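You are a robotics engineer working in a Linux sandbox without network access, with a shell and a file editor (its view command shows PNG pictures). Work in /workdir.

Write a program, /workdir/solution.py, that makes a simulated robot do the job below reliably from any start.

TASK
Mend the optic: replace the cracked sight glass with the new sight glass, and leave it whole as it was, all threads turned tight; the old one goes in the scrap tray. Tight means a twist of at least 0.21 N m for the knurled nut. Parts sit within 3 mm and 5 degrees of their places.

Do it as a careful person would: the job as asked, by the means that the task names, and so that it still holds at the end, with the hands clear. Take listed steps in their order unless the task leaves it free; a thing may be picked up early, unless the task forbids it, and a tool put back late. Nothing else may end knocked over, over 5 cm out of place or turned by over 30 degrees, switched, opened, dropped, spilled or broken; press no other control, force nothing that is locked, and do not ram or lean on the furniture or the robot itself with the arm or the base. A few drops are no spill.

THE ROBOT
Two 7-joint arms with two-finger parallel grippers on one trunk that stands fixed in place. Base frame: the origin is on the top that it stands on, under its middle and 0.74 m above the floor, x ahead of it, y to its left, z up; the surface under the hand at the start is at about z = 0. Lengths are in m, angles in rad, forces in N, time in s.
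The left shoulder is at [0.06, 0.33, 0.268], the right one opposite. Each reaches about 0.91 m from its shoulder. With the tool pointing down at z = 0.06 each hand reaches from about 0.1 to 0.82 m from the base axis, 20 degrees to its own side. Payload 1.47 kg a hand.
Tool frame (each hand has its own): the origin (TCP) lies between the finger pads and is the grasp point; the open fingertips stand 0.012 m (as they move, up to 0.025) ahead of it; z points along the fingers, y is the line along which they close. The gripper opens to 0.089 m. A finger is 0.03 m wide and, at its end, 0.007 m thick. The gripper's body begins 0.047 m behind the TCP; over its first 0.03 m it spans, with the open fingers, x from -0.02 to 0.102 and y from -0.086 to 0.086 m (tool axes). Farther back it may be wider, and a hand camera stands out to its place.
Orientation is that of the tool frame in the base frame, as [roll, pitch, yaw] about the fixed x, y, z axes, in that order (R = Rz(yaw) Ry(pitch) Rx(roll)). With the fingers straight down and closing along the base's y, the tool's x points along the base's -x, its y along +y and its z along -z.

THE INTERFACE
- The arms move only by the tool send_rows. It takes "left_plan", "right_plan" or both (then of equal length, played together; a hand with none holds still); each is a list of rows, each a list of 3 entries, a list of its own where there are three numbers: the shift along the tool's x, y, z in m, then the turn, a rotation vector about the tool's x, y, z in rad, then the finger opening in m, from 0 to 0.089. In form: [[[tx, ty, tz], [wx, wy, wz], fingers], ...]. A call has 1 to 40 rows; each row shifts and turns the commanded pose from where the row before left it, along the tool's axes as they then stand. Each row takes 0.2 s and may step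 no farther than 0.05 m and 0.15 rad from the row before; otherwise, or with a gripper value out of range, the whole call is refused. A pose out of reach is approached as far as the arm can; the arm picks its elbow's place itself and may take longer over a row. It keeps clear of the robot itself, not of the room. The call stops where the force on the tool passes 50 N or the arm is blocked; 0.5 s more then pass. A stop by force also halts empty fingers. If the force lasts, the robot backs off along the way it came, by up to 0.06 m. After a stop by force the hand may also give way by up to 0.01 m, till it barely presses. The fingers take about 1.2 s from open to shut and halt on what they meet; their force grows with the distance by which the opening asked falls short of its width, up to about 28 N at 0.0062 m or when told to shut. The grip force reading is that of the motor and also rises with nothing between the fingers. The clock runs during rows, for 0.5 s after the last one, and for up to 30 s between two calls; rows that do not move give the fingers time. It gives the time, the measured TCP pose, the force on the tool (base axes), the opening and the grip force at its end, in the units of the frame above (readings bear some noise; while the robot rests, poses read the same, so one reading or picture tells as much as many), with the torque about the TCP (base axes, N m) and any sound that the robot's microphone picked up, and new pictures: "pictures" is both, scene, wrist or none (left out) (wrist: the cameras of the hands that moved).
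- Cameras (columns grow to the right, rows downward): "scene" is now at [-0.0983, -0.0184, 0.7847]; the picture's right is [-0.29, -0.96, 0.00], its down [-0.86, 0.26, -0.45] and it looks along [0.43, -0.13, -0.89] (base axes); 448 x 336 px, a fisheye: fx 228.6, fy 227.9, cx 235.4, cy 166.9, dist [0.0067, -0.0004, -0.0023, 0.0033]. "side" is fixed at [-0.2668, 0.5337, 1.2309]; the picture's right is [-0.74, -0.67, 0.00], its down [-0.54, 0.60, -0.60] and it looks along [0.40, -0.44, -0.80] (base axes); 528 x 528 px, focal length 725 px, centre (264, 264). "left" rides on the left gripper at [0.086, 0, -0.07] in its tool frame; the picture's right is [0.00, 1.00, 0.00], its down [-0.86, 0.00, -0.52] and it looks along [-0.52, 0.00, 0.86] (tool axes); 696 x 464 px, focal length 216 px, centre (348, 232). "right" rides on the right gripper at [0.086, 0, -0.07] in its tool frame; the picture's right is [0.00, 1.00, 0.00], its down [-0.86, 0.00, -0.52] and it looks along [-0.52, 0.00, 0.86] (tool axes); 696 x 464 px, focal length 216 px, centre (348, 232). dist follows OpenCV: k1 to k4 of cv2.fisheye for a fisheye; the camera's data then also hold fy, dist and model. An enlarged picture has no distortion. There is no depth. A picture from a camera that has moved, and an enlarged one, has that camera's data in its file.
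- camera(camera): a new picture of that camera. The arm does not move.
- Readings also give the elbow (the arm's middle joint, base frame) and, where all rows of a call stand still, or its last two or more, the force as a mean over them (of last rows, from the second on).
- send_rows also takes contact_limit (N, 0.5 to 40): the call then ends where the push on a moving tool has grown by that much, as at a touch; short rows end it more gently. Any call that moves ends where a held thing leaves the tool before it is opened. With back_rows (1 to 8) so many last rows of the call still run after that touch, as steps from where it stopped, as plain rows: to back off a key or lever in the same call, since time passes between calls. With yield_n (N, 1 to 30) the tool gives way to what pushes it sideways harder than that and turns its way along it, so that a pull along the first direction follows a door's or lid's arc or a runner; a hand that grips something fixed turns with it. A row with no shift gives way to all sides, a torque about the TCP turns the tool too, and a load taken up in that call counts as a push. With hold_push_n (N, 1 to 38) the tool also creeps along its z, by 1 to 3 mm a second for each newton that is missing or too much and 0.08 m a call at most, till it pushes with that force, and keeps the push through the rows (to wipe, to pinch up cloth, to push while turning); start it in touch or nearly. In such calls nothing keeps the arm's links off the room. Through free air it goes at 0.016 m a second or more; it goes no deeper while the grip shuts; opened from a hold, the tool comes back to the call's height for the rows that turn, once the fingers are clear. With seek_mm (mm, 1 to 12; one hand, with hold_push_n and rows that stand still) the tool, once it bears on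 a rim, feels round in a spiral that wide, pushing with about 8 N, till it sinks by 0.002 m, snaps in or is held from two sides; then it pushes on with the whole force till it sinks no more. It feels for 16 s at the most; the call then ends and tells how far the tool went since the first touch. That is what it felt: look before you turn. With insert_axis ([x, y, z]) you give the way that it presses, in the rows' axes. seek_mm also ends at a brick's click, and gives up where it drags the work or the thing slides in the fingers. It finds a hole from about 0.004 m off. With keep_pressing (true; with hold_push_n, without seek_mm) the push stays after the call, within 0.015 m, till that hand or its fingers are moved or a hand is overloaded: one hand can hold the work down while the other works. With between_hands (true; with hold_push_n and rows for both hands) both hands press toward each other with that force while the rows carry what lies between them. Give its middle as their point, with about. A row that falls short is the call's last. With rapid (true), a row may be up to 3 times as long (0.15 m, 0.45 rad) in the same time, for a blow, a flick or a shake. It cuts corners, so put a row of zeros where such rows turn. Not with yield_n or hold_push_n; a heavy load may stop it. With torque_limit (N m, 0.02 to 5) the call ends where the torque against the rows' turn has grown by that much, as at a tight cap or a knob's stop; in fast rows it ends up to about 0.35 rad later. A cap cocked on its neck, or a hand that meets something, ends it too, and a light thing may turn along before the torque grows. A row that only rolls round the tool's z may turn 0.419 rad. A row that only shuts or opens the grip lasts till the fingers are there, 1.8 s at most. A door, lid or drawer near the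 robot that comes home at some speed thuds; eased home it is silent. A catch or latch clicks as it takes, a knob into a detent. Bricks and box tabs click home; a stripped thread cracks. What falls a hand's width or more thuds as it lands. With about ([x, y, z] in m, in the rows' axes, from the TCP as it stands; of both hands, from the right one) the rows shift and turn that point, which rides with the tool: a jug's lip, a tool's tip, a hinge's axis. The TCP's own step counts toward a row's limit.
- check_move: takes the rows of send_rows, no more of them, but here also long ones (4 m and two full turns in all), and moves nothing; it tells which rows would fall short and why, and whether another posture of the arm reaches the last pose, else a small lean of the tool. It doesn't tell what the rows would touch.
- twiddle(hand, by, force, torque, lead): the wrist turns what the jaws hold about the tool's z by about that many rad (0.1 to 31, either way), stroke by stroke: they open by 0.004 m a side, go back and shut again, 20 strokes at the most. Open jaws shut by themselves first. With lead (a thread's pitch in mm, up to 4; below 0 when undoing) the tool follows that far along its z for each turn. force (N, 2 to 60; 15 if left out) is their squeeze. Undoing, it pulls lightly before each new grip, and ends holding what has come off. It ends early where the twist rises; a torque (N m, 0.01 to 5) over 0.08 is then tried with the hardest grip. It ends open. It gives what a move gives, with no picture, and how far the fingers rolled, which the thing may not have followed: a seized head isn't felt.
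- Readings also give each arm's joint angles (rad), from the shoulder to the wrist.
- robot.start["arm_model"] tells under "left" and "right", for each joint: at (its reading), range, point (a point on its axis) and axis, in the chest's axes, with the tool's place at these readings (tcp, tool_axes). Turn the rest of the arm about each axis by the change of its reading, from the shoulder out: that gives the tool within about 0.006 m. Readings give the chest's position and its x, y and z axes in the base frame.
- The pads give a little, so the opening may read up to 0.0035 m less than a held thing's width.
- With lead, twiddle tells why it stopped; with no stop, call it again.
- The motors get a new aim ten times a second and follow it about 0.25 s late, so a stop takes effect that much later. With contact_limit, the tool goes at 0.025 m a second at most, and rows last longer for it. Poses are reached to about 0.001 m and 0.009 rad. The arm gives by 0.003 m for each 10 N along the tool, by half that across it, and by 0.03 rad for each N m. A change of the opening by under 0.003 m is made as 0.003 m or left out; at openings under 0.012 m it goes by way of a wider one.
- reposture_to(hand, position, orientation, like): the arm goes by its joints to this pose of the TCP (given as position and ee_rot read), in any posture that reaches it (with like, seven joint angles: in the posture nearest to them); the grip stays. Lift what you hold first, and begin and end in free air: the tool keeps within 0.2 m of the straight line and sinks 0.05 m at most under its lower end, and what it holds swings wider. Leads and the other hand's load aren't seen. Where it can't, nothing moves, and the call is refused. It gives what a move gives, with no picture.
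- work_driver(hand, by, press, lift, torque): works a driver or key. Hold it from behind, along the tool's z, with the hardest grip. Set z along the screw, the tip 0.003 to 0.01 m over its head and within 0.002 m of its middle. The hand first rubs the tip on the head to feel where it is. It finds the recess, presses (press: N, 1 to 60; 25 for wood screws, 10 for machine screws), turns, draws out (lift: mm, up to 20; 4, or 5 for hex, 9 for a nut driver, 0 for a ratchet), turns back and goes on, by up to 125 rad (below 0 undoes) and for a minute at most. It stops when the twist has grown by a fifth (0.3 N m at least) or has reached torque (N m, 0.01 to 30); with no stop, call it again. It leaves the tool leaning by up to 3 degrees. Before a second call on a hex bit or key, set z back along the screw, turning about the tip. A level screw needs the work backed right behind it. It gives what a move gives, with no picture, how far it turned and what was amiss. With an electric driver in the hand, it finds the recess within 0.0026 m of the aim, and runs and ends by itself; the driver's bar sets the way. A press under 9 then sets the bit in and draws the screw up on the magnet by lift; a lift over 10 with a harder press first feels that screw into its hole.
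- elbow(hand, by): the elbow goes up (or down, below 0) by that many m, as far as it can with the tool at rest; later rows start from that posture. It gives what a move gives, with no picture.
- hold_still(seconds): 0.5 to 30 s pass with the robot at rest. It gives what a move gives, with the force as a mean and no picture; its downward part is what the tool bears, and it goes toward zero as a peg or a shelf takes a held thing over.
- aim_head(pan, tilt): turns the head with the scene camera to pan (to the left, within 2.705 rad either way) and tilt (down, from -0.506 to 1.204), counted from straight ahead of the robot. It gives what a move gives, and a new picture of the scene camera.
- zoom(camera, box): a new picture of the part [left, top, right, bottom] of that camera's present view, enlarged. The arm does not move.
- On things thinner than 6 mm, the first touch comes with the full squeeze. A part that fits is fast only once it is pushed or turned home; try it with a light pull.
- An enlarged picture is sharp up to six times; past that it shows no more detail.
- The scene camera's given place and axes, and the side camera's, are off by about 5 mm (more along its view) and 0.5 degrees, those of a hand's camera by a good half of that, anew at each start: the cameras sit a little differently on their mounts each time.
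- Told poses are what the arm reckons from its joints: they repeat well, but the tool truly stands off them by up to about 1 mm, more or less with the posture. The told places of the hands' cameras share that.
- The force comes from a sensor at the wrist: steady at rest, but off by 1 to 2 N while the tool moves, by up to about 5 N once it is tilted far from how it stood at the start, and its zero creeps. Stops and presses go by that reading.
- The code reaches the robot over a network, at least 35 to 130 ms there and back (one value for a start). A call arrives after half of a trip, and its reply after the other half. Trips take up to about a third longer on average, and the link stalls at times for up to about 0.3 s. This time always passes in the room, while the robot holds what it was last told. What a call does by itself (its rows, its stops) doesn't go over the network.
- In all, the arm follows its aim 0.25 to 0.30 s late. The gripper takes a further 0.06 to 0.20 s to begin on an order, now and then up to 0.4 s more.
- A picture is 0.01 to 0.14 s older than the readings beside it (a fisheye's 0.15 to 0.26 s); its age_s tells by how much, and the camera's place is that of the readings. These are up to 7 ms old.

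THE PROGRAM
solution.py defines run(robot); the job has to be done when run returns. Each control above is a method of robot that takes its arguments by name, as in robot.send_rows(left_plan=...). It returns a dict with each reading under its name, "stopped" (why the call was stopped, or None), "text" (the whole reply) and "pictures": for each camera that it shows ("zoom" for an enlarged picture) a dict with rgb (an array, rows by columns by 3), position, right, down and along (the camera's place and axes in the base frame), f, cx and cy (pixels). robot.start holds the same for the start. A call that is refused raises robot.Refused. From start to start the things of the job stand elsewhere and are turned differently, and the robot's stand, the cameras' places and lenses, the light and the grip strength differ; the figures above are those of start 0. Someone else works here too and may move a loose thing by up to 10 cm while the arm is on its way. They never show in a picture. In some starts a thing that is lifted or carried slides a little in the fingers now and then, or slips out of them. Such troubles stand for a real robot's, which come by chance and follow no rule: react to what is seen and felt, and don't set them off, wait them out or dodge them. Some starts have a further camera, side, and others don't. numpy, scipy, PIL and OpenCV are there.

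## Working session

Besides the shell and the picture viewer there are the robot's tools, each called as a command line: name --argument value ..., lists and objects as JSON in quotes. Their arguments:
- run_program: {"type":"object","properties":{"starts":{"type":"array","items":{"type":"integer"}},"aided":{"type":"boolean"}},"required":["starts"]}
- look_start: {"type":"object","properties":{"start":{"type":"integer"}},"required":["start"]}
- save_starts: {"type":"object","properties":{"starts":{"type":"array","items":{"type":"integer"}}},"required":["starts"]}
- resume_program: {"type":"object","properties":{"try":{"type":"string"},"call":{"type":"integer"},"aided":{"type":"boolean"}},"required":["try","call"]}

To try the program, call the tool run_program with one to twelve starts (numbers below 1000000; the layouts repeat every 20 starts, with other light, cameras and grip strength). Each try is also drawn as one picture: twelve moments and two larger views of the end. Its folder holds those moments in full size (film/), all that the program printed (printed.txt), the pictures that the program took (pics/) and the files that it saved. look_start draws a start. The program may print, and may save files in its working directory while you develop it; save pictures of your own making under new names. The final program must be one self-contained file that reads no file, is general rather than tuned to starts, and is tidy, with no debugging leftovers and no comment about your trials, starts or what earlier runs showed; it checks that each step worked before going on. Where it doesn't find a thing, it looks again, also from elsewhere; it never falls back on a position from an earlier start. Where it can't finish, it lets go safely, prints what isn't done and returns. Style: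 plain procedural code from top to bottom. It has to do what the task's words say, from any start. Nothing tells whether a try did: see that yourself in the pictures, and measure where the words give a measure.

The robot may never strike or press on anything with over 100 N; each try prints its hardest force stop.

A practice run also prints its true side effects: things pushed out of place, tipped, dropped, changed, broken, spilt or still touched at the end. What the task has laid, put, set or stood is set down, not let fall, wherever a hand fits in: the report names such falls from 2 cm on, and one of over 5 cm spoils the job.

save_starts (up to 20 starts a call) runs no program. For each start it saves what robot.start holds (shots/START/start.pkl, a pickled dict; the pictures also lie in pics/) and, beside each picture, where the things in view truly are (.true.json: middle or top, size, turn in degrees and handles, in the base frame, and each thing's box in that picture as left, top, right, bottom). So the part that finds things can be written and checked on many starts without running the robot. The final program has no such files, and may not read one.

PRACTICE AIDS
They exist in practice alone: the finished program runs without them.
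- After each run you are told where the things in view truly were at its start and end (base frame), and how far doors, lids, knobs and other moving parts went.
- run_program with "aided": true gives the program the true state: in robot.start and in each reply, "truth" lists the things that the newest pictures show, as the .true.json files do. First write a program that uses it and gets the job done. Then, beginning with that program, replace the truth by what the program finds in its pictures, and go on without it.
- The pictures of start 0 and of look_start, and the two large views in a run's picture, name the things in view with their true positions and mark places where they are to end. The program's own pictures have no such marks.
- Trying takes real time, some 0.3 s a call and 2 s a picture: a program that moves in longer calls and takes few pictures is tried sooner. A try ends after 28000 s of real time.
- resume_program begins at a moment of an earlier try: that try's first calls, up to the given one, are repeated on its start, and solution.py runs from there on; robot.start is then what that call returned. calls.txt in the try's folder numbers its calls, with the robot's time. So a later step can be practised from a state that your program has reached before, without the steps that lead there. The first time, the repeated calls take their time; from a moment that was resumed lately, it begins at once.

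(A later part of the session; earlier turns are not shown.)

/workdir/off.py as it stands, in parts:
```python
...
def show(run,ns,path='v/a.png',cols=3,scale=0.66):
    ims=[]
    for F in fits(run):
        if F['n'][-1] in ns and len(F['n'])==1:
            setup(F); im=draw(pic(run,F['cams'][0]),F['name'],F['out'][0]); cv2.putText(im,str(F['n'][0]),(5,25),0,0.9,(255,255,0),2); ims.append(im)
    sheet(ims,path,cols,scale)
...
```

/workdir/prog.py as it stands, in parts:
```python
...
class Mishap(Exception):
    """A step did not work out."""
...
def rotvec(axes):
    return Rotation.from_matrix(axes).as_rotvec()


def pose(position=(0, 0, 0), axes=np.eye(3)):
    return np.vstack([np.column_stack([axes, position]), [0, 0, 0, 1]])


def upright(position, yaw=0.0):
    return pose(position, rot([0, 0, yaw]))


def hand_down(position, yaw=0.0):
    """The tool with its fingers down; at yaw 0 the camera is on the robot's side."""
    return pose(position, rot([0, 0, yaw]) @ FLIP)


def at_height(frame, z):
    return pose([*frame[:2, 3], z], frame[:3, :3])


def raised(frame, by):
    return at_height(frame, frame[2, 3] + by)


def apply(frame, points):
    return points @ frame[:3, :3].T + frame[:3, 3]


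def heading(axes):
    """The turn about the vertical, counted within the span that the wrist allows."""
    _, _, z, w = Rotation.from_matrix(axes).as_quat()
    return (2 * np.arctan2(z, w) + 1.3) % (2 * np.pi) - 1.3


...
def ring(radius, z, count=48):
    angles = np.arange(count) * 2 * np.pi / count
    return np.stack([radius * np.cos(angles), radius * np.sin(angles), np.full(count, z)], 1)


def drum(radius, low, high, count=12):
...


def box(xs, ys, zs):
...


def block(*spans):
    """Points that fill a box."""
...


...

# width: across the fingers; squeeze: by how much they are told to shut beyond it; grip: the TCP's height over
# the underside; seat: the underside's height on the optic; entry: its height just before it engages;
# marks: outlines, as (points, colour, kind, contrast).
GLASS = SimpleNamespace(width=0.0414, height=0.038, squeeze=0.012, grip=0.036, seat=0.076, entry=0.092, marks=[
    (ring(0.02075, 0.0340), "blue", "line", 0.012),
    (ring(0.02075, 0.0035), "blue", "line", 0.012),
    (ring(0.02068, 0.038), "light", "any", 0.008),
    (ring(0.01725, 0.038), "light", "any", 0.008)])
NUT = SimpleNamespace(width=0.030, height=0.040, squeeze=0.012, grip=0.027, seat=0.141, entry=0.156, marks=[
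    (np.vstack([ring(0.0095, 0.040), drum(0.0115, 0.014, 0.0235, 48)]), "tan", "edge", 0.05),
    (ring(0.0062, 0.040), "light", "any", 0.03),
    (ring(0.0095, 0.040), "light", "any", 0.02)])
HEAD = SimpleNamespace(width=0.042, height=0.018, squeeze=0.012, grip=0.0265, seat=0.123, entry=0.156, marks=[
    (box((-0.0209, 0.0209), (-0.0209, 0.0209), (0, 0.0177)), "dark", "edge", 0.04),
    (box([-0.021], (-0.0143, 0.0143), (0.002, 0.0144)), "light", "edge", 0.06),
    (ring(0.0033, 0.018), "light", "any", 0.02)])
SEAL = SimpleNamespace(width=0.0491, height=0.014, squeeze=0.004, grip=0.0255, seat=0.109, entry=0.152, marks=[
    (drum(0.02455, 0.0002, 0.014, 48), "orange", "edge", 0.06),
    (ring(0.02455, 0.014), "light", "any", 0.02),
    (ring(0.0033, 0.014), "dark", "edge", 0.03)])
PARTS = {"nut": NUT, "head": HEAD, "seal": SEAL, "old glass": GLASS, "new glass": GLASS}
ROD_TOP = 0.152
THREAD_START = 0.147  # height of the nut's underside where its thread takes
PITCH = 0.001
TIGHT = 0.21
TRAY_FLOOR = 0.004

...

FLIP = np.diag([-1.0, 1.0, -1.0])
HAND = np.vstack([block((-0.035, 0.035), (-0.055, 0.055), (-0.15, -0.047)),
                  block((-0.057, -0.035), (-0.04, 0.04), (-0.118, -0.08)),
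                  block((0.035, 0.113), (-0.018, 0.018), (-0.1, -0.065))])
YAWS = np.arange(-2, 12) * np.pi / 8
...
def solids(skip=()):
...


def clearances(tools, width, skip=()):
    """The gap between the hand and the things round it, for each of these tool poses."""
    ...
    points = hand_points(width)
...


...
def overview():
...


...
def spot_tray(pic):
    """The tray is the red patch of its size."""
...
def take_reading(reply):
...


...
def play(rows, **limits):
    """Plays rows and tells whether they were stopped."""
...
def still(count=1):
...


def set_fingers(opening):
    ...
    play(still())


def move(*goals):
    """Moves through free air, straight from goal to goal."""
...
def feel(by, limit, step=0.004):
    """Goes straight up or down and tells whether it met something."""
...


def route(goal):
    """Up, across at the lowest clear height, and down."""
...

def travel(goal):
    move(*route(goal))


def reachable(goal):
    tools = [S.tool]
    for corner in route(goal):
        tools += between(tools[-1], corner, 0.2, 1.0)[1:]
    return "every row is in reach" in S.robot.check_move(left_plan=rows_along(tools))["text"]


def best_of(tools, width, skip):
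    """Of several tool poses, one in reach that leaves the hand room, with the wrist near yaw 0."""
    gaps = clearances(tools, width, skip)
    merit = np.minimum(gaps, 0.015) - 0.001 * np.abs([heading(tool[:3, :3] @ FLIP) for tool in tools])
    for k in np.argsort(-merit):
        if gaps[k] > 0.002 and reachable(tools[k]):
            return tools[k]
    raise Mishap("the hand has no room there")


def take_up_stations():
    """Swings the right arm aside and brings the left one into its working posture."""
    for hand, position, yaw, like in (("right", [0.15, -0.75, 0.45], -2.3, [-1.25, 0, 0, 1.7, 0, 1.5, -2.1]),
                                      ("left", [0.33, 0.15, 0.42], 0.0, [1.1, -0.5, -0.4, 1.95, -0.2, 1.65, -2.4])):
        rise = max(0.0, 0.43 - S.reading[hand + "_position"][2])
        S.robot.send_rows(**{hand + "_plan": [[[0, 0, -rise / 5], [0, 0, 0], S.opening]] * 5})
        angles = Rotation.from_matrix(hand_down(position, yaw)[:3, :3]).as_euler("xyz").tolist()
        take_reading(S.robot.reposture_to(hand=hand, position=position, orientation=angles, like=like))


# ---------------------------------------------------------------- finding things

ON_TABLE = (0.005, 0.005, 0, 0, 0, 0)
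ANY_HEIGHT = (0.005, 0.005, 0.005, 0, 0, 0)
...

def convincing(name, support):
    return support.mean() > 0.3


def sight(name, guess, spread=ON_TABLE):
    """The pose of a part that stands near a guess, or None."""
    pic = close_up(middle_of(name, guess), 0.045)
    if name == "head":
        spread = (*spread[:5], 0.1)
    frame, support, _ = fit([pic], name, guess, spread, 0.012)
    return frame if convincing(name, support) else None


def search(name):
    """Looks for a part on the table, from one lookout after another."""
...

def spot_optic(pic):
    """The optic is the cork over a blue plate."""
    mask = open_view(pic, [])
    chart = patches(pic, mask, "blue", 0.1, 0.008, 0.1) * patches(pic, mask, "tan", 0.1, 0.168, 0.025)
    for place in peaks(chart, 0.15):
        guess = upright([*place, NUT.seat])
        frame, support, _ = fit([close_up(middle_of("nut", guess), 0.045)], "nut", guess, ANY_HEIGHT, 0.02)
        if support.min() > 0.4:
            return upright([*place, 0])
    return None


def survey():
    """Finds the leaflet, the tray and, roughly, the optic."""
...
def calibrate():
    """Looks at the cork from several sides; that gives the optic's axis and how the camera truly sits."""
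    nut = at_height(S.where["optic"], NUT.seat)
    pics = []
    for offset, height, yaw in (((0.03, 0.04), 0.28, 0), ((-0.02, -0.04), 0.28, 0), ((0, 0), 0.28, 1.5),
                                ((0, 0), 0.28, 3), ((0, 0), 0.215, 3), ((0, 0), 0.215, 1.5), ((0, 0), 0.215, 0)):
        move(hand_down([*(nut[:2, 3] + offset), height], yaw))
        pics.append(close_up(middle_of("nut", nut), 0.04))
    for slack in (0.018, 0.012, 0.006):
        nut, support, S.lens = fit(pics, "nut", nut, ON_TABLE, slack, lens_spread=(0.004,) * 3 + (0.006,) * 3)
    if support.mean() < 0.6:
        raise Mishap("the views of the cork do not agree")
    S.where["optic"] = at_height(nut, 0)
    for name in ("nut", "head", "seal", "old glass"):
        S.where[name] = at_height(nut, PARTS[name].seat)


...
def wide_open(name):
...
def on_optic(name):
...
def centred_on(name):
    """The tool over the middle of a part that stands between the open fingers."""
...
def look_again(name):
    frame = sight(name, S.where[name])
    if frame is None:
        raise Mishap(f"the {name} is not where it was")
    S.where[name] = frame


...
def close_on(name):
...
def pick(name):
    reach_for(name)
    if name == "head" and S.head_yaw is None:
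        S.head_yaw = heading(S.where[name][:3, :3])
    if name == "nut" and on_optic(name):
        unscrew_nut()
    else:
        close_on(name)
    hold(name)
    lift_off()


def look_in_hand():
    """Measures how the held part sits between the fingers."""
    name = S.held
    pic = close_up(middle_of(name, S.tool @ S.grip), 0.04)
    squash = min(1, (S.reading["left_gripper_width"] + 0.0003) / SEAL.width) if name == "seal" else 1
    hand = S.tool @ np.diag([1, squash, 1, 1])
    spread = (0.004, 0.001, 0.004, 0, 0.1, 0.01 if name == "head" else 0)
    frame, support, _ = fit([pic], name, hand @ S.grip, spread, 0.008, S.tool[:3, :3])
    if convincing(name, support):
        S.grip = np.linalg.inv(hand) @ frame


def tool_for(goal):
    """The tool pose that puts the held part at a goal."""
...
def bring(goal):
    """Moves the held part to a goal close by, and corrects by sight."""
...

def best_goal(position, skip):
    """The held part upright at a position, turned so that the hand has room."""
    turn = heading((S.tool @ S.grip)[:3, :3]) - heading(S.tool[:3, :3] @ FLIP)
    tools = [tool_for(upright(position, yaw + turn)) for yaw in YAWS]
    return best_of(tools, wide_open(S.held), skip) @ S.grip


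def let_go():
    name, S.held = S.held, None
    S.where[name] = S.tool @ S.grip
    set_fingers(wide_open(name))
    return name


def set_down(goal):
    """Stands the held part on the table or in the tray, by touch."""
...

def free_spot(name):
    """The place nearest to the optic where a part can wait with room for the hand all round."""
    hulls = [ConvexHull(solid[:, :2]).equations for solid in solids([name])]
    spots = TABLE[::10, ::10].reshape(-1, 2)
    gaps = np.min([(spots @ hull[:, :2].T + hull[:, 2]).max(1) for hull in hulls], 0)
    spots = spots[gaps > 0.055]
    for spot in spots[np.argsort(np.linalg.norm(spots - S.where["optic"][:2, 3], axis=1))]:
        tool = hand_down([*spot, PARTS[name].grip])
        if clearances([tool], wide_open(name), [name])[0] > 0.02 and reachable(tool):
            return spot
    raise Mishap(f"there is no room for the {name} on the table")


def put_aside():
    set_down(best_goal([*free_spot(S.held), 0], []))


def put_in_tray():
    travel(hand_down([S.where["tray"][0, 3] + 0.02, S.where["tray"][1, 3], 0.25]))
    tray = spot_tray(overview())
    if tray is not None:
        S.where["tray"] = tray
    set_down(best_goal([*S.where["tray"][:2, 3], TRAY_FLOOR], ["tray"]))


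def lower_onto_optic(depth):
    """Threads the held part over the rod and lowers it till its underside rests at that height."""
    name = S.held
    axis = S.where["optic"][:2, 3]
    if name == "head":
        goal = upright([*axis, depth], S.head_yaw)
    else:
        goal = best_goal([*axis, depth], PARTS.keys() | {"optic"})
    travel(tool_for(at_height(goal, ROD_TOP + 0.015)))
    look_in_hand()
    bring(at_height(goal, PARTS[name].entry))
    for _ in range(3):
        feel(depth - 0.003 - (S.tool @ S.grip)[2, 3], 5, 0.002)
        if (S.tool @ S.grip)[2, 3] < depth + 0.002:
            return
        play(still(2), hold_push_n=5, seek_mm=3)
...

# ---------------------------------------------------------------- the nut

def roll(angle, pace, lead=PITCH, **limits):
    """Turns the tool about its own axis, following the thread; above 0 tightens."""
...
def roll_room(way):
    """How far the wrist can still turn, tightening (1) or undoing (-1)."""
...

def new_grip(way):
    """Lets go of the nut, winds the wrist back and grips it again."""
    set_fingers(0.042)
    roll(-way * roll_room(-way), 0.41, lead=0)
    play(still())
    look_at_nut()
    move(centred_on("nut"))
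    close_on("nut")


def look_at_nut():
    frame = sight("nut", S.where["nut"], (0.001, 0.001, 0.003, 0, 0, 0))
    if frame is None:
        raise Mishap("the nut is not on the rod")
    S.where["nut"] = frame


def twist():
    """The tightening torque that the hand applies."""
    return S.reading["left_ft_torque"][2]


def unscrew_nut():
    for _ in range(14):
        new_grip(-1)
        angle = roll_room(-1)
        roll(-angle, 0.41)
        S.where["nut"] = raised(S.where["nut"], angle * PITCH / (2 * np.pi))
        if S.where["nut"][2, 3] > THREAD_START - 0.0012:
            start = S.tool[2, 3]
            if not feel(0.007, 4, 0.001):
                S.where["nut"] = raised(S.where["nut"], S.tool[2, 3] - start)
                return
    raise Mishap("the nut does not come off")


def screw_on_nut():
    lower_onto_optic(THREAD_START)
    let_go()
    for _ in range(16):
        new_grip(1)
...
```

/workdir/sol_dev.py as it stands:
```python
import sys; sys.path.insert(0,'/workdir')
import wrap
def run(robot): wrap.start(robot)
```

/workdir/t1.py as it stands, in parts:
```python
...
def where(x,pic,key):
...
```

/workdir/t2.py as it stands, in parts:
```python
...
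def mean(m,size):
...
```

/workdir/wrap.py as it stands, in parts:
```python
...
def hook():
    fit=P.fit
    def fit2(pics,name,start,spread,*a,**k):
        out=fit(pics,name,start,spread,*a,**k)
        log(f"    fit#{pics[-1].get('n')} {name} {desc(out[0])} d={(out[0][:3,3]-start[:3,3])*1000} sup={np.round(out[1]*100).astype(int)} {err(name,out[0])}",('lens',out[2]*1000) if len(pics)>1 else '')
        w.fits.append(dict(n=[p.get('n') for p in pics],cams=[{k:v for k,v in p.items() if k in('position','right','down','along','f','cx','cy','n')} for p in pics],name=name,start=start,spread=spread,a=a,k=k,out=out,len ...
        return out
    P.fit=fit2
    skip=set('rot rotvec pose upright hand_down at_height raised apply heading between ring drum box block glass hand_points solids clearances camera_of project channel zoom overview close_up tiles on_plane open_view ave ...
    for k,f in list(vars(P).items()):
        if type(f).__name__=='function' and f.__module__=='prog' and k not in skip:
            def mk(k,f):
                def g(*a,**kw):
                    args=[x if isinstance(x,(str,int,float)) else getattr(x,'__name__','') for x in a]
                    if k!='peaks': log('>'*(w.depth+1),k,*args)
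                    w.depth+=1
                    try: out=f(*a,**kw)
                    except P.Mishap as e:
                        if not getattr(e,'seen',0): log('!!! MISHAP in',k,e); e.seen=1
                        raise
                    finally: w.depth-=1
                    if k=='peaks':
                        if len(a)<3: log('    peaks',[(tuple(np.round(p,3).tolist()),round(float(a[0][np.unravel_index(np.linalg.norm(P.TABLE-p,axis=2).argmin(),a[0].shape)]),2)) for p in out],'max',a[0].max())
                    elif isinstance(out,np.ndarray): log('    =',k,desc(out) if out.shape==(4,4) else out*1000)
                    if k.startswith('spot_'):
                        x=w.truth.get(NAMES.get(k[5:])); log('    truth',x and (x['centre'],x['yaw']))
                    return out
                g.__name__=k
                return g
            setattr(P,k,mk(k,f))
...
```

```bash
cd /workdir; cp prog.py prog_v1.py; python3 - <<'E'
s=open('prog.py').read()
def rep(a,b,n=1):
    global s
    assert s.count(a)>=1,a
    if n: assert s.count(a)==n,(a,s.count(a))
    s=s.replace(a,b)
def cut(start,end,new):
    global s
    i=s.index(start); j=s.index(end,i) if end else len(s)
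    s=s[:i]+new+s[j:]
cut('# width: across','PARTS = {','''# width: across the fingers; squeeze: by how much they are told to shut beyond it; grip: the TCP's height over
# the underside; seat: the underside's height on the optic; entry: its height just before it engages;
# marks: outlines, as (points, colour, kind, contrast); proof: the share of them that a picture has to show.
GLASS = SimpleNamespace(
    width=0.0414, height=0.038, squeeze=0.012, grip=0.036, seat=0.076, entry=0.092, proof=0.36,
    marks=[(ring(0.0207, 0.0341), "blue", "line", 0.012),
           (ring(0.0207, 0.0036), "blue", "line", 0.012),
           (ring(0.0206, 0.038), "light", "any", 0.008),
           (ring(0.0172, 0.038), "light", "any", 0.008)])
NUT = SimpleNamespace(
    width=0.030, height=0.040, squeeze=0.012, grip=0.027, seat=0.141, entry=0.156, proof=0.55,
    marks=[(np.vstack([ring(0.00945, 0.040), drum(0.0114, 0.0137, 0.0232, 48)]), "tan", "edge", 0.05),
           (ring(0.00615, 0.040), "light", "any", 0.03),
           (ring(0.0095, 0.040), "light", "any", 0.02)])
HEAD = SimpleNamespace(
    width=0.042, height=0.018, squeeze=0.012, grip=0.0265, seat=0.123, entry=0.156, proof=0.45,
    marks=[(box((-0.0208, 0.0208), (-0.0208, 0.0208), (0.0003, 0.0178)), "dark", "edge", 0.04),
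           (box([-0.021], (-0.0142, 0.0142), (0.0024, 0.0148)), "light", "edge", 0.06),
           (ring(0.0033, 0.018), "light", "any", 0.02)])
SEAL = SimpleNamespace(
    width=0.049, height=0.014, squeeze=0.004, grip=0.0255, seat=0.109, entry=0.152, proof=0.45,
    marks=[(drum(0.0245, 0.0002, 0.014, 48), "orange", "edge", 0.06),
           (ring(0.0245, 0.014), "light", "any", 0.02),
           (ring(0.0033, 0.014), "dark", "edge", 0.03)])
''')
rep('''THREAD_START = 0.147  # height of the nut's underside where its thread takes
PITCH = 0.001
TIGHT = 0.21
''','''THREAD_LENGTH = 0.006
PITCH = 0.001
TWIST = 0.33  # N m, well over the 0.21 that counts as tight
''')
rep('''FLIP = np.diag([-1.0, 1.0, -1.0])
HAND = np.vstack([block((-0.035, 0.035), (-0.055, 0.055), (-0.15, -0.047)),
''','''FLIP = np.diag([-1.0, 1.0, -1.0])
SHOULDER = np.array([0.06, 0.33])
HAND = np.vstack([block((-0.035, 0.035), (-0.055, 0.055), (-0.15, -0.047)), drum(0.06, -0.24, -0.17),
''')
cut('def travel(goal):','def reachable','''def raise_elbow():
    """Lifts the elbow if it has sagged to one side, so that the forearm stays high over the table."""
    reach, elbow = S.tool[:2, 3] - SHOULDER, S.reading["left_elbow"][:2] - SHOULDER
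    if abs(reach[0] * elbow[1] - reach[1] * elbow[0]) > 0.08 * np.linalg.norm(reach):
        take_reading(S.robot.elbow(hand="left", by=0.3))


def travel(goal):
    for corner in route(goal):
        if not np.allclose(S.tool, corner, atol=0.002):
            move(corner)
        raise_elbow()


''')
cut('def take_up_stations():','# ---------------------------------------------------------------- finding','''def take_up_stations():
    """Swings the right arm away to the back and brings the left one into its working posture."""
    for hand, position, yaw, like in (("right", [0.15, -0.75, 0.45], -2.3, [-1.25, 0, 0, 1.7, 0, 1.5, -2.1]),
                                      ("right", [-0.26, -0.62, 0.45], -3.35, [-2.3, 0, 0, 1.7, 0, 1.5, -2.1]),
                                      ("left", [0.33, 0.15, 0.42], 0.0, [0.7, -0.5, -0.1, 1.95, 0, 1.65, -2.5])):
        rise = 0.43 - S.reading[hand + "_position"][2]
        if rise > 0:
            S.robot.send_rows(**{hand + "_plan": [[[0, 0, -rise / 5], [0, 0, 0], S.opening]] * 5})
        angles = Rotation.from_matrix(hand_down(position, yaw)[:3, :3]).as_euler("xyz").tolist()
        take_reading(S.robot.reposture_to(hand=hand, position=position, orientation=angles, like=like))


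''')
cut('def convincing','def sight','')
rep('''    return frame if convincing(name, support) else None
''','''    return frame if support.mean() > PARTS[name].proof else None
''')
rep('''def spot_optic(pic):''','''def find(name):
    """Finds a part that is not where it was thought to be: on the rod, or else on the table."""
    travel(hand_down([*S.where["optic"][:2, 3], 0.22]))
    frame = sight(name, at_height(S.home[name], PARTS[name].seat + 0.004), ANY_HEIGHT)
    if frame is None:
        search(name)
    else:
        S.where[name] = frame


def spot_optic(pic):''')
rep('''((0, 0), 0.28, 3), ((0, 0), 0.215, 3), ((0, 0), 0.215, 1.5), ((0, 0), 0.215, 0)):''','''((0, 0), 0.28, 3), ((0, 0), 0.175, 3), ((0, 0), 0.175, 1.5), ((0, 0), 0.175, 0)):''')
rep('''        move(hand_down([*(nut[:2, 3] + offset), height], yaw))
''','''        move(hand_down([*(nut[:2, 3] + offset), height], yaw))
        raise_elbow()
''')
rep('''        S.where[name] = at_height(nut, PARTS[name].seat)
''','''        S.where[name] = S.home[name] = at_height(nut, PARTS[name].seat)
''')
rep('''    frame = sight(name, S.where[name])
    if frame is None:
        raise Mishap(f"the {name} is not where it was")''','''    frame = sight(name, S.where[name], ANY_HEIGHT if on_optic(name) else ON_TABLE)
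    if frame is None:
        raise Mishap(f"the {name} is not where it was")''')
rep('''    if name == "head" and S.head_yaw is None:
        S.head_yaw = heading(S.where[name][:3, :3])
''','''    if name not in S.handled and on_optic(name):
        S.home[name] = S.where[name]
    S.handled.add(name)
''')
rep('''    if convincing(name, support):
        S.grip''','''    if support.mean() > PARTS[name].proof:
        S.grip''')
cut('def free_spot(name):','# ---------------------------------------------------------------- the nut','''def free_spot(name):
    """The place nearest to the optic where a part can wait: between the arms, with room for the hand all round."""
    hulls = [ConvexHull(solid[:, :2]).equations for solid in solids([name])]
    spots = box(np.arange(0.1, 0.45, 0.01), np.arange(-0.25, 0.25, 0.01), [0])
    gaps = np.min([(spots[:, :2] @ hull[:, :2].T + hull[:, 2]).max(1) for hull in hulls], 0)
    spots = spots[(gaps > 0.055) & (np.linalg.norm(spots[:, :2] - SHOULDER, axis=1) > 0.22)
                  & (apply(np.linalg.inv(S.where["leaflet"]), spots)[:, 0] < -0.03)]
    for spot in spots[np.argsort(np.linalg.norm(spots - S.where["optic"][:3, 3], axis=1))]:
        tool = hand_down(spot + (0, 0, PARTS[name].grip))
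        if clearances([tool], wide_open(name), [name])[0] > 0.02 and reachable(tool):
            return spot
    raise Mishap(f"there is no room for the {name} on the table")


def put_aside():
    set_down(best_goal([free_spot(S.held)], []))


def tray_goal():
    places = apply(S.where["tray"], box((0, -0.02, 0.02), (0, -0.01, 0.01), [TRAY_FLOOR]))
    return best_goal(places, ["tray"])


def put_in_tray():
    travel(at_height(tool_for(tray_goal()), 0.2))
    tray = spot_tray(overview())
    if tray is not None:
        S.where["tray"] = tray
    set_down(tray_goal())


def lower_onto_optic(short=0.0):
    """Threads the held part over the rod and lowers it till it rests that far short of its seat."""
    name = S.held
    goal = raised(S.home[name], short)
    depth = goal[2, 3]
    if name != "head":
        goal = best_goal([goal[:3, 3]], PARTS.keys() | {"optic"})
    travel(tool_for(at_height(goal, ROD_TOP + 0.015)))
    look_in_hand()
    bring(at_height(goal, PARTS[name].entry))
    for _ in range(3):
        feel(depth - 0.003 - (S.tool @ S.grip)[2, 3], 5, 0.002)
        if (S.tool @ S.grip)[2, 3] < depth + 0.002:
            return
        play(still(2), hold_push_n=5, seek_mm=3)
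        if (S.tool @ S.grip)[2, 3] < depth + 0.002:
            return
    raise Mishap(f"the {name} does not go down to its seat")


def check_seat(name):
    """Compares a part on the optic with how it sat at first."""
    look_again(name)
    change = np.linalg.inv(S.home[name]) @ S.where[name]
    turn = abs(rotvec(change[:3, :3])[2]) if name == "head" else 0
    if abs(change[2, 3]) > 0.0018 or np.linalg.norm(change[:2, 3]) > 0.003 or turn > 0.05:
        raise Mishap(f"the {name} does not sit as it should")
    move(at_height(S.tool, ROD_TOP + 0.06))


def put_back():
    lower_onto_optic()
    check_seat(let_go())


''')
cut('def best_goal(position, skip):','def let_go','''def best_goal(places, skip):
    """The held part upright at one of these places, turned so that the hand has room."""
    turn = heading((S.tool @ S.grip)[:3, :3]) - heading(S.tool[:3, :3] @ FLIP)
    tools = [tool_for(upright(place, yaw + turn)) for place in places for yaw in YAWS]
    return best_of(tools, wide_open(S.held), skip) @ S.grip


''')
rep("for k in np.argsort(-merit):","for k in np.argsort(-merit.round(4), kind=\"stable\"):")
cut('def new_grip(way):',None,'''def new_grip(way):
    """Lets go of the nut, winds the wrist back and grips it again."""
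    set_fingers(0.042)
    roll(-way * roll_room(-way), 0.41, lead=0)
    play(still())
    look_again("nut")
    move(centred_on("nut"))
    close_on("nut")


def turn_nut(angle, pace, **limits):
    """Turns the gripped nut and tells whether the twist stopped it."""
    start = S.tool
    stopped = roll(angle, pace, **limits)
    turned = heading(S.tool[:3, :3] @ FLIP) - heading(start[:3, :3] @ FLIP)
    S.where["nut"] = raised(S.where["nut"], turned * PITCH / (2 * np.pi))
    return stopped


def unscrew_nut():
    """Undoes the nut stroke by stroke, till it follows a light pull."""
    for _ in range(14):
        new_grip(-1)
        turn_nut(-roll_room(-1), 0.41)
        start = S.tool[2, 3]
        if not feel(0.007, 4, 0.001):
            S.where["nut"] = raised(S.where["nut"], S.tool[2, 3] - start)
            return
    raise Mishap("the nut does not come off")


def screw_on_nut():
    """Sets the nut on its thread, runs it down stroke by stroke and tightens it slowly."""
    lower_onto_optic(THREAD_LENGTH)
    let_go()
    for _ in range(16):
        new_grip(1)
        if turn_nut(roll_room(1), 0.2, torque_limit=0.1):
            twist = abs(S.reading["left_ft_torque"][2])
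            if turn_nut(min(1.0, roll_room(1)), 0.03, torque_limit=max(0.05, TWIST - twist)):
                set_fingers(wide_open("nut"))
                return check_seat("nut")
    raise Mishap("the nut does not come tight")


# ---------------------------------------------------------------- the job

def withdraw(name):
    """Lifts the hand clear of everything, with what it holds."""
    if not S.held:
        set_fingers(wide_open(name))
    feel(max(0.0, 0.21 - S.tool[2, 3]), 15)


def transfer(name, place):
    """Picks a part up and hands it to place(); after a mishap it finds the part again and starts anew."""
    for attempt in range(4):
        try:
            if attempt:
                withdraw(name)
                if not S.held:
                    find(name)
            if not S.held:
                pick(name)
            return place()
        except Mishap as mishap:
            print(f"Setback: {mishap}.")
    raise Mishap(f"the {name} could not be moved")


def run(robot):
    S.robot, S.white, S.lens, S.mounts = robot, np.ones(3), np.zeros(6), []
    S.where, S.home, S.handled, S.held, S.grip, S.opening = {"robot": pose()}, {}, set(), None, None, 0.089
    take_reading(robot.start)
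    take_up_stations()
    survey()
    calibrate()
    search("new glass")
    for name in ("nut", "head", "seal"):
        transfer(name, put_aside)
    transfer("old glass", put_in_tray)
    S.home["new glass"] = S.home["old glass"]
    for name in ("new glass", "seal", "head"):
        transfer(name, put_back)
    transfer("nut", screw_on_nut)
    move(raised(S.tool, 0.12))
''')
open('prog.py','w').write(s)
w=open('wrap.py').read()
w=w.replace("seat_of'","seat_of raise_elbow turn_nut'")
open('wrap.py','w').write(w)
E
cp sol_dev.py solution.py; python3 -c "import prog"; cat > t8.py <<'E'
import json,glob,numpy as np,prog as P
S=P.S
P.reachable=lambda g:True
trays={4:None}
for s in range(20):
    t={}
    for f in glob.glob(f'shots/{s}/pics/*.true.json'):
        d=json.load(open(f)); d=d.get('things',d) if isinstance(d,dict) else d
        for x in d: t[x['name']]=x
    S.held=None; S.where={'robot':P.pose()}
    o=t['optic head']['centre']; S.where['optic']=P.upright([*o[:2],0])
    x=t['optic scrap']; c=x.get('centre',x.get('top')); S.where['tray']=P.upright([*c[:2],0],np.radians(x['yaw']))
    if 'leaflet' not in t: continue
    x=t['leaflet']; a=np.radians(x['yaw']+90); S.where['leaflet']=P.upright([x['centre'][0]-0.098*np.cos(a),x['centre'][1]-0.098*np.sin(a),0],a)
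    S.where['new glass']=P.upright([*t['new sight glass']['centre'][:2],0])
    out=[]
    for n in ('nut','head','seal','old glass'):
        try: p=P.free_spot(n); S.where[n]=P.upright(p); out.append(p[:2].round(2).tolist())
        except P.Mishap: out.append(None)
    print(s,o[:2],'tray',c[:2],out)
E
python3 t8.py
```

```text
0 [0.305, 0.07] tray [0.28, -0.231] [[0.19, 0.07], [0.36, -0.06], [0.31, 0.22], [0.18, -0.05]]
1 [0.255, 0.12] tray [0.284, -0.099] [[0.14, 0.12], [0.17, -0.1], [0.39, -0.21], [0.16, -0.19]]
2 [0.255, 0.22] tray [0.156, -0.059] [[0.13, 0.12], [0.31, -0.04], [0.29, -0.14], [0.22, -0.19]]
3 [0.305, 0.22] tray [0.319, -0.071] [[0.19, 0.15], [0.25, 0.09], [0.43, 0.08], [0.13, 0.11]]
5 [0.205, 0.12] tray [0.117, -0.179] [[0.21, -0.02], None, None, None]
6 [0.305, 0.17] tray [0.206, 0.013] [[0.43, -0.04], [0.32, -0.09], [0.24, -0.15], [0.19, 0.15]]
7 [0.205, 0.22] tray [0.149, 0.038] [[0.24, -0.06], [0.31, -0.09], [0.12, -0.13], [0.21, -0.17]]
8 [0.255, 0.17] tray [0.202, 0.0] [[0.31, 0.04], [0.33, -0.08], [0.1, -0.1], [0.25, -0.13]]
9 [0.205, 0.17] tray [0.29, -0.007] [[0.1, -0.11], [0.17, -0.13], [0.25, -0.17], [0.33, -0.14]]
10 [0.255, 0.17] tray [0.242, -0.161] [[0.14, 0.12], [0.31, 0.04], [0.14, -0.1], [0.35, -0.2]]
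11 [0.205, 0.17] tray [0.189, -0.063] [[0.33, 0.24], [0.24, -0.21], None, None]
12 [0.255, 0.17] tray [0.209, -0.161] [[0.14, 0.12], [0.2, 0.04], [0.28, 0.02], [0.34, -0.04]]
13 [0.255, 0.07] tray [0.235, -0.177] [[0.13, 0.1], [0.31, 0.2], [0.38, 0.0], [0.31, -0.06]]
14 [0.255, 0.27] tray [0.167, -0.101] [[0.26, 0.13], [0.19, 0.14], [0.33, 0.12], [0.11, 0.11]]
15 [0.305, 0.07] tray [0.325, -0.176] [[0.19, 0.08], [0.36, 0.2], [0.25, 0.21], [0.13, 0.12]]
16 [0.305, 0.17] tray [0.144, 0.051] [[0.31, 0.03], [0.38, 0.04], [0.25, -0.01], [0.37, -0.05]]
17 [0.305, 0.22] tray [0.267, -0.002] [[0.17, 0.13], [0.38, 0.03], [0.1, 0.11], [0.38, -0.06]]
18 [0.205, 0.17] tray [0.175, -0.182] [[0.2, 0.03], [0.33, 0.1], [0.27, 0.02], [0.35, 0.01]]
19 [0.205, 0.07] tray [0.239, -0.285] [[0.26, 0.2], [0.16, -0.1], [0.32, 0.24], None]
```

```bash
cd /workdir; python3 - <<'E'
s=open('prog.py').read()
i=s.index('def free_spot(name):'); j=s.index('def put_aside')
s=s[:i]+'''def free_spot(name):
    """A place near the optic where a part can wait, with room for the hand and away from the arm's own foot."""
    hulls = [ConvexHull(solid[:, :2]).equations for solid in solids([name])]
    spots = box(np.arange(0.08, 0.45, 0.01), np.arange(-0.3, 0.34, 0.01), [0])
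    gaps = np.min([(spots[:, :2] @ hull[:, :2].T + hull[:, 2]).max(1) for hull in hulls], 0)
    cost = np.linalg.norm(spots - S.where["optic"][:3, 3], axis=1) + 8 * np.maximum(0.055 - gaps, 0)
    fit_for_use = ((gaps > 0.04) & (np.linalg.norm(spots[:, :2] - SHOULDER, axis=1) > 0.21)
                   & (apply(np.linalg.inv(S.where["leaflet"]), spots)[:, 0] < 0.06))
    for spot in spots[fit_for_use][np.argsort(cost[fit_for_use])]:
        tool = hand_down(spot + (0, 0, PARTS[name].grip))
        if clearances([tool], wide_open(name), [name])[0] > 0.015 and reachable(tool):
            return spot
    raise Mishap(f"there is no room for the {name} on the table")


'''+s[j:]
open('prog.py','w').write(s)
E
time python3 t8.py
```

```text
0 [0.305, 0.07] tray [0.28, -0.231] [[0.19, 0.07], [0.35, -0.06], [0.26, 0.2], [0.19, -0.01]]
1 [0.255, 0.12] tray [0.284, -0.099] [[0.14, 0.12], [0.3, 0.25], [0.17, -0.01], [0.37, 0.18]]
2 [0.255, 0.22] tray [0.156, -0.059] [[0.18, 0.1], [0.11, 0.12], [0.31, 0.01], [0.35, -0.07]]
3 [0.305, 0.22] tray [0.319, -0.071] [[0.26, 0.1], [0.19, 0.16], [0.42, 0.13], [0.19, 0.07]]
5 [0.205, 0.12] tray [0.117, -0.179] [[0.25, 0.0], [0.26, 0.25], [0.17, -0.03], [0.23, -0.09]]
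6 [0.305, 0.17] tray [0.206, 0.013] [[0.19, 0.16], [0.35, 0.3], [0.27, 0.32], [0.42, 0.07]]
7 [0.205, 0.22] tray [0.149, 0.038] [[0.3, 0.33], [0.24, -0.06], [0.14, -0.1], [0.31, -0.03]]
8 [0.255, 0.17] tray [0.202, 0.0] [[0.14, 0.13], [0.3, 0.3], [0.31, 0.04], [0.38, -0.01]]
9 [0.205, 0.17] tray [0.29, -0.007] [[0.27, 0.29], [0.1, 0.12], [0.41, -0.03], [0.16, -0.1]]
10 [0.255, 0.17] tray [0.242, -0.161] [[0.14, 0.13], [0.3, 0.3], [0.31, 0.04], [0.17, 0.04]]
11 [0.205, 0.17] tray [0.189, -0.063] [[0.32, 0.23], [0.27, 0.3], [0.1, 0.12], [0.35, 0.32]]
12 [0.255, 0.17] tray [0.209, -0.161] [[0.14, 0.13], [0.37, 0.23], [0.21, 0.04], [0.27, 0.3]]
13 [0.255, 0.07] tray [0.235, -0.177] [[0.3, -0.05], [0.13, 0.1], [0.37, 0.01], [0.37, 0.13]]
14 [0.255, 0.27] tray [0.167, -0.101] [[0.3, 0.15], [0.21, 0.14], [0.37, 0.17], [0.13, 0.13]]
15 [0.305, 0.07] tray [0.325, -0.176] [[0.19, 0.08], [0.35, 0.2], [0.26, 0.2], [0.19, 0.16]]
16 [0.305, 0.17] tray [0.144, 0.051] [[0.35, 0.05], [0.26, 0.04], [0.35, 0.3], [0.42, 0.25]]
17 [0.305, 0.22] tray [0.267, -0.002] [[0.19, 0.16], [0.38, 0.04], [0.14, 0.11], [0.4, 0.33]]
18 [0.205, 0.17] tray [0.175, -0.182] [[0.25, 0.05], [0.32, 0.11], [0.32, 0.23], [0.18, 0.04]]
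19 [0.205, 0.07] tray [0.239, -0.285] [[0.25, 0.19], [0.32, 0.17], [0.16, -0.1], [0.1, 0.1]]
real	0m2.959s
user	0m3.013s
sys	0m0.095s
```

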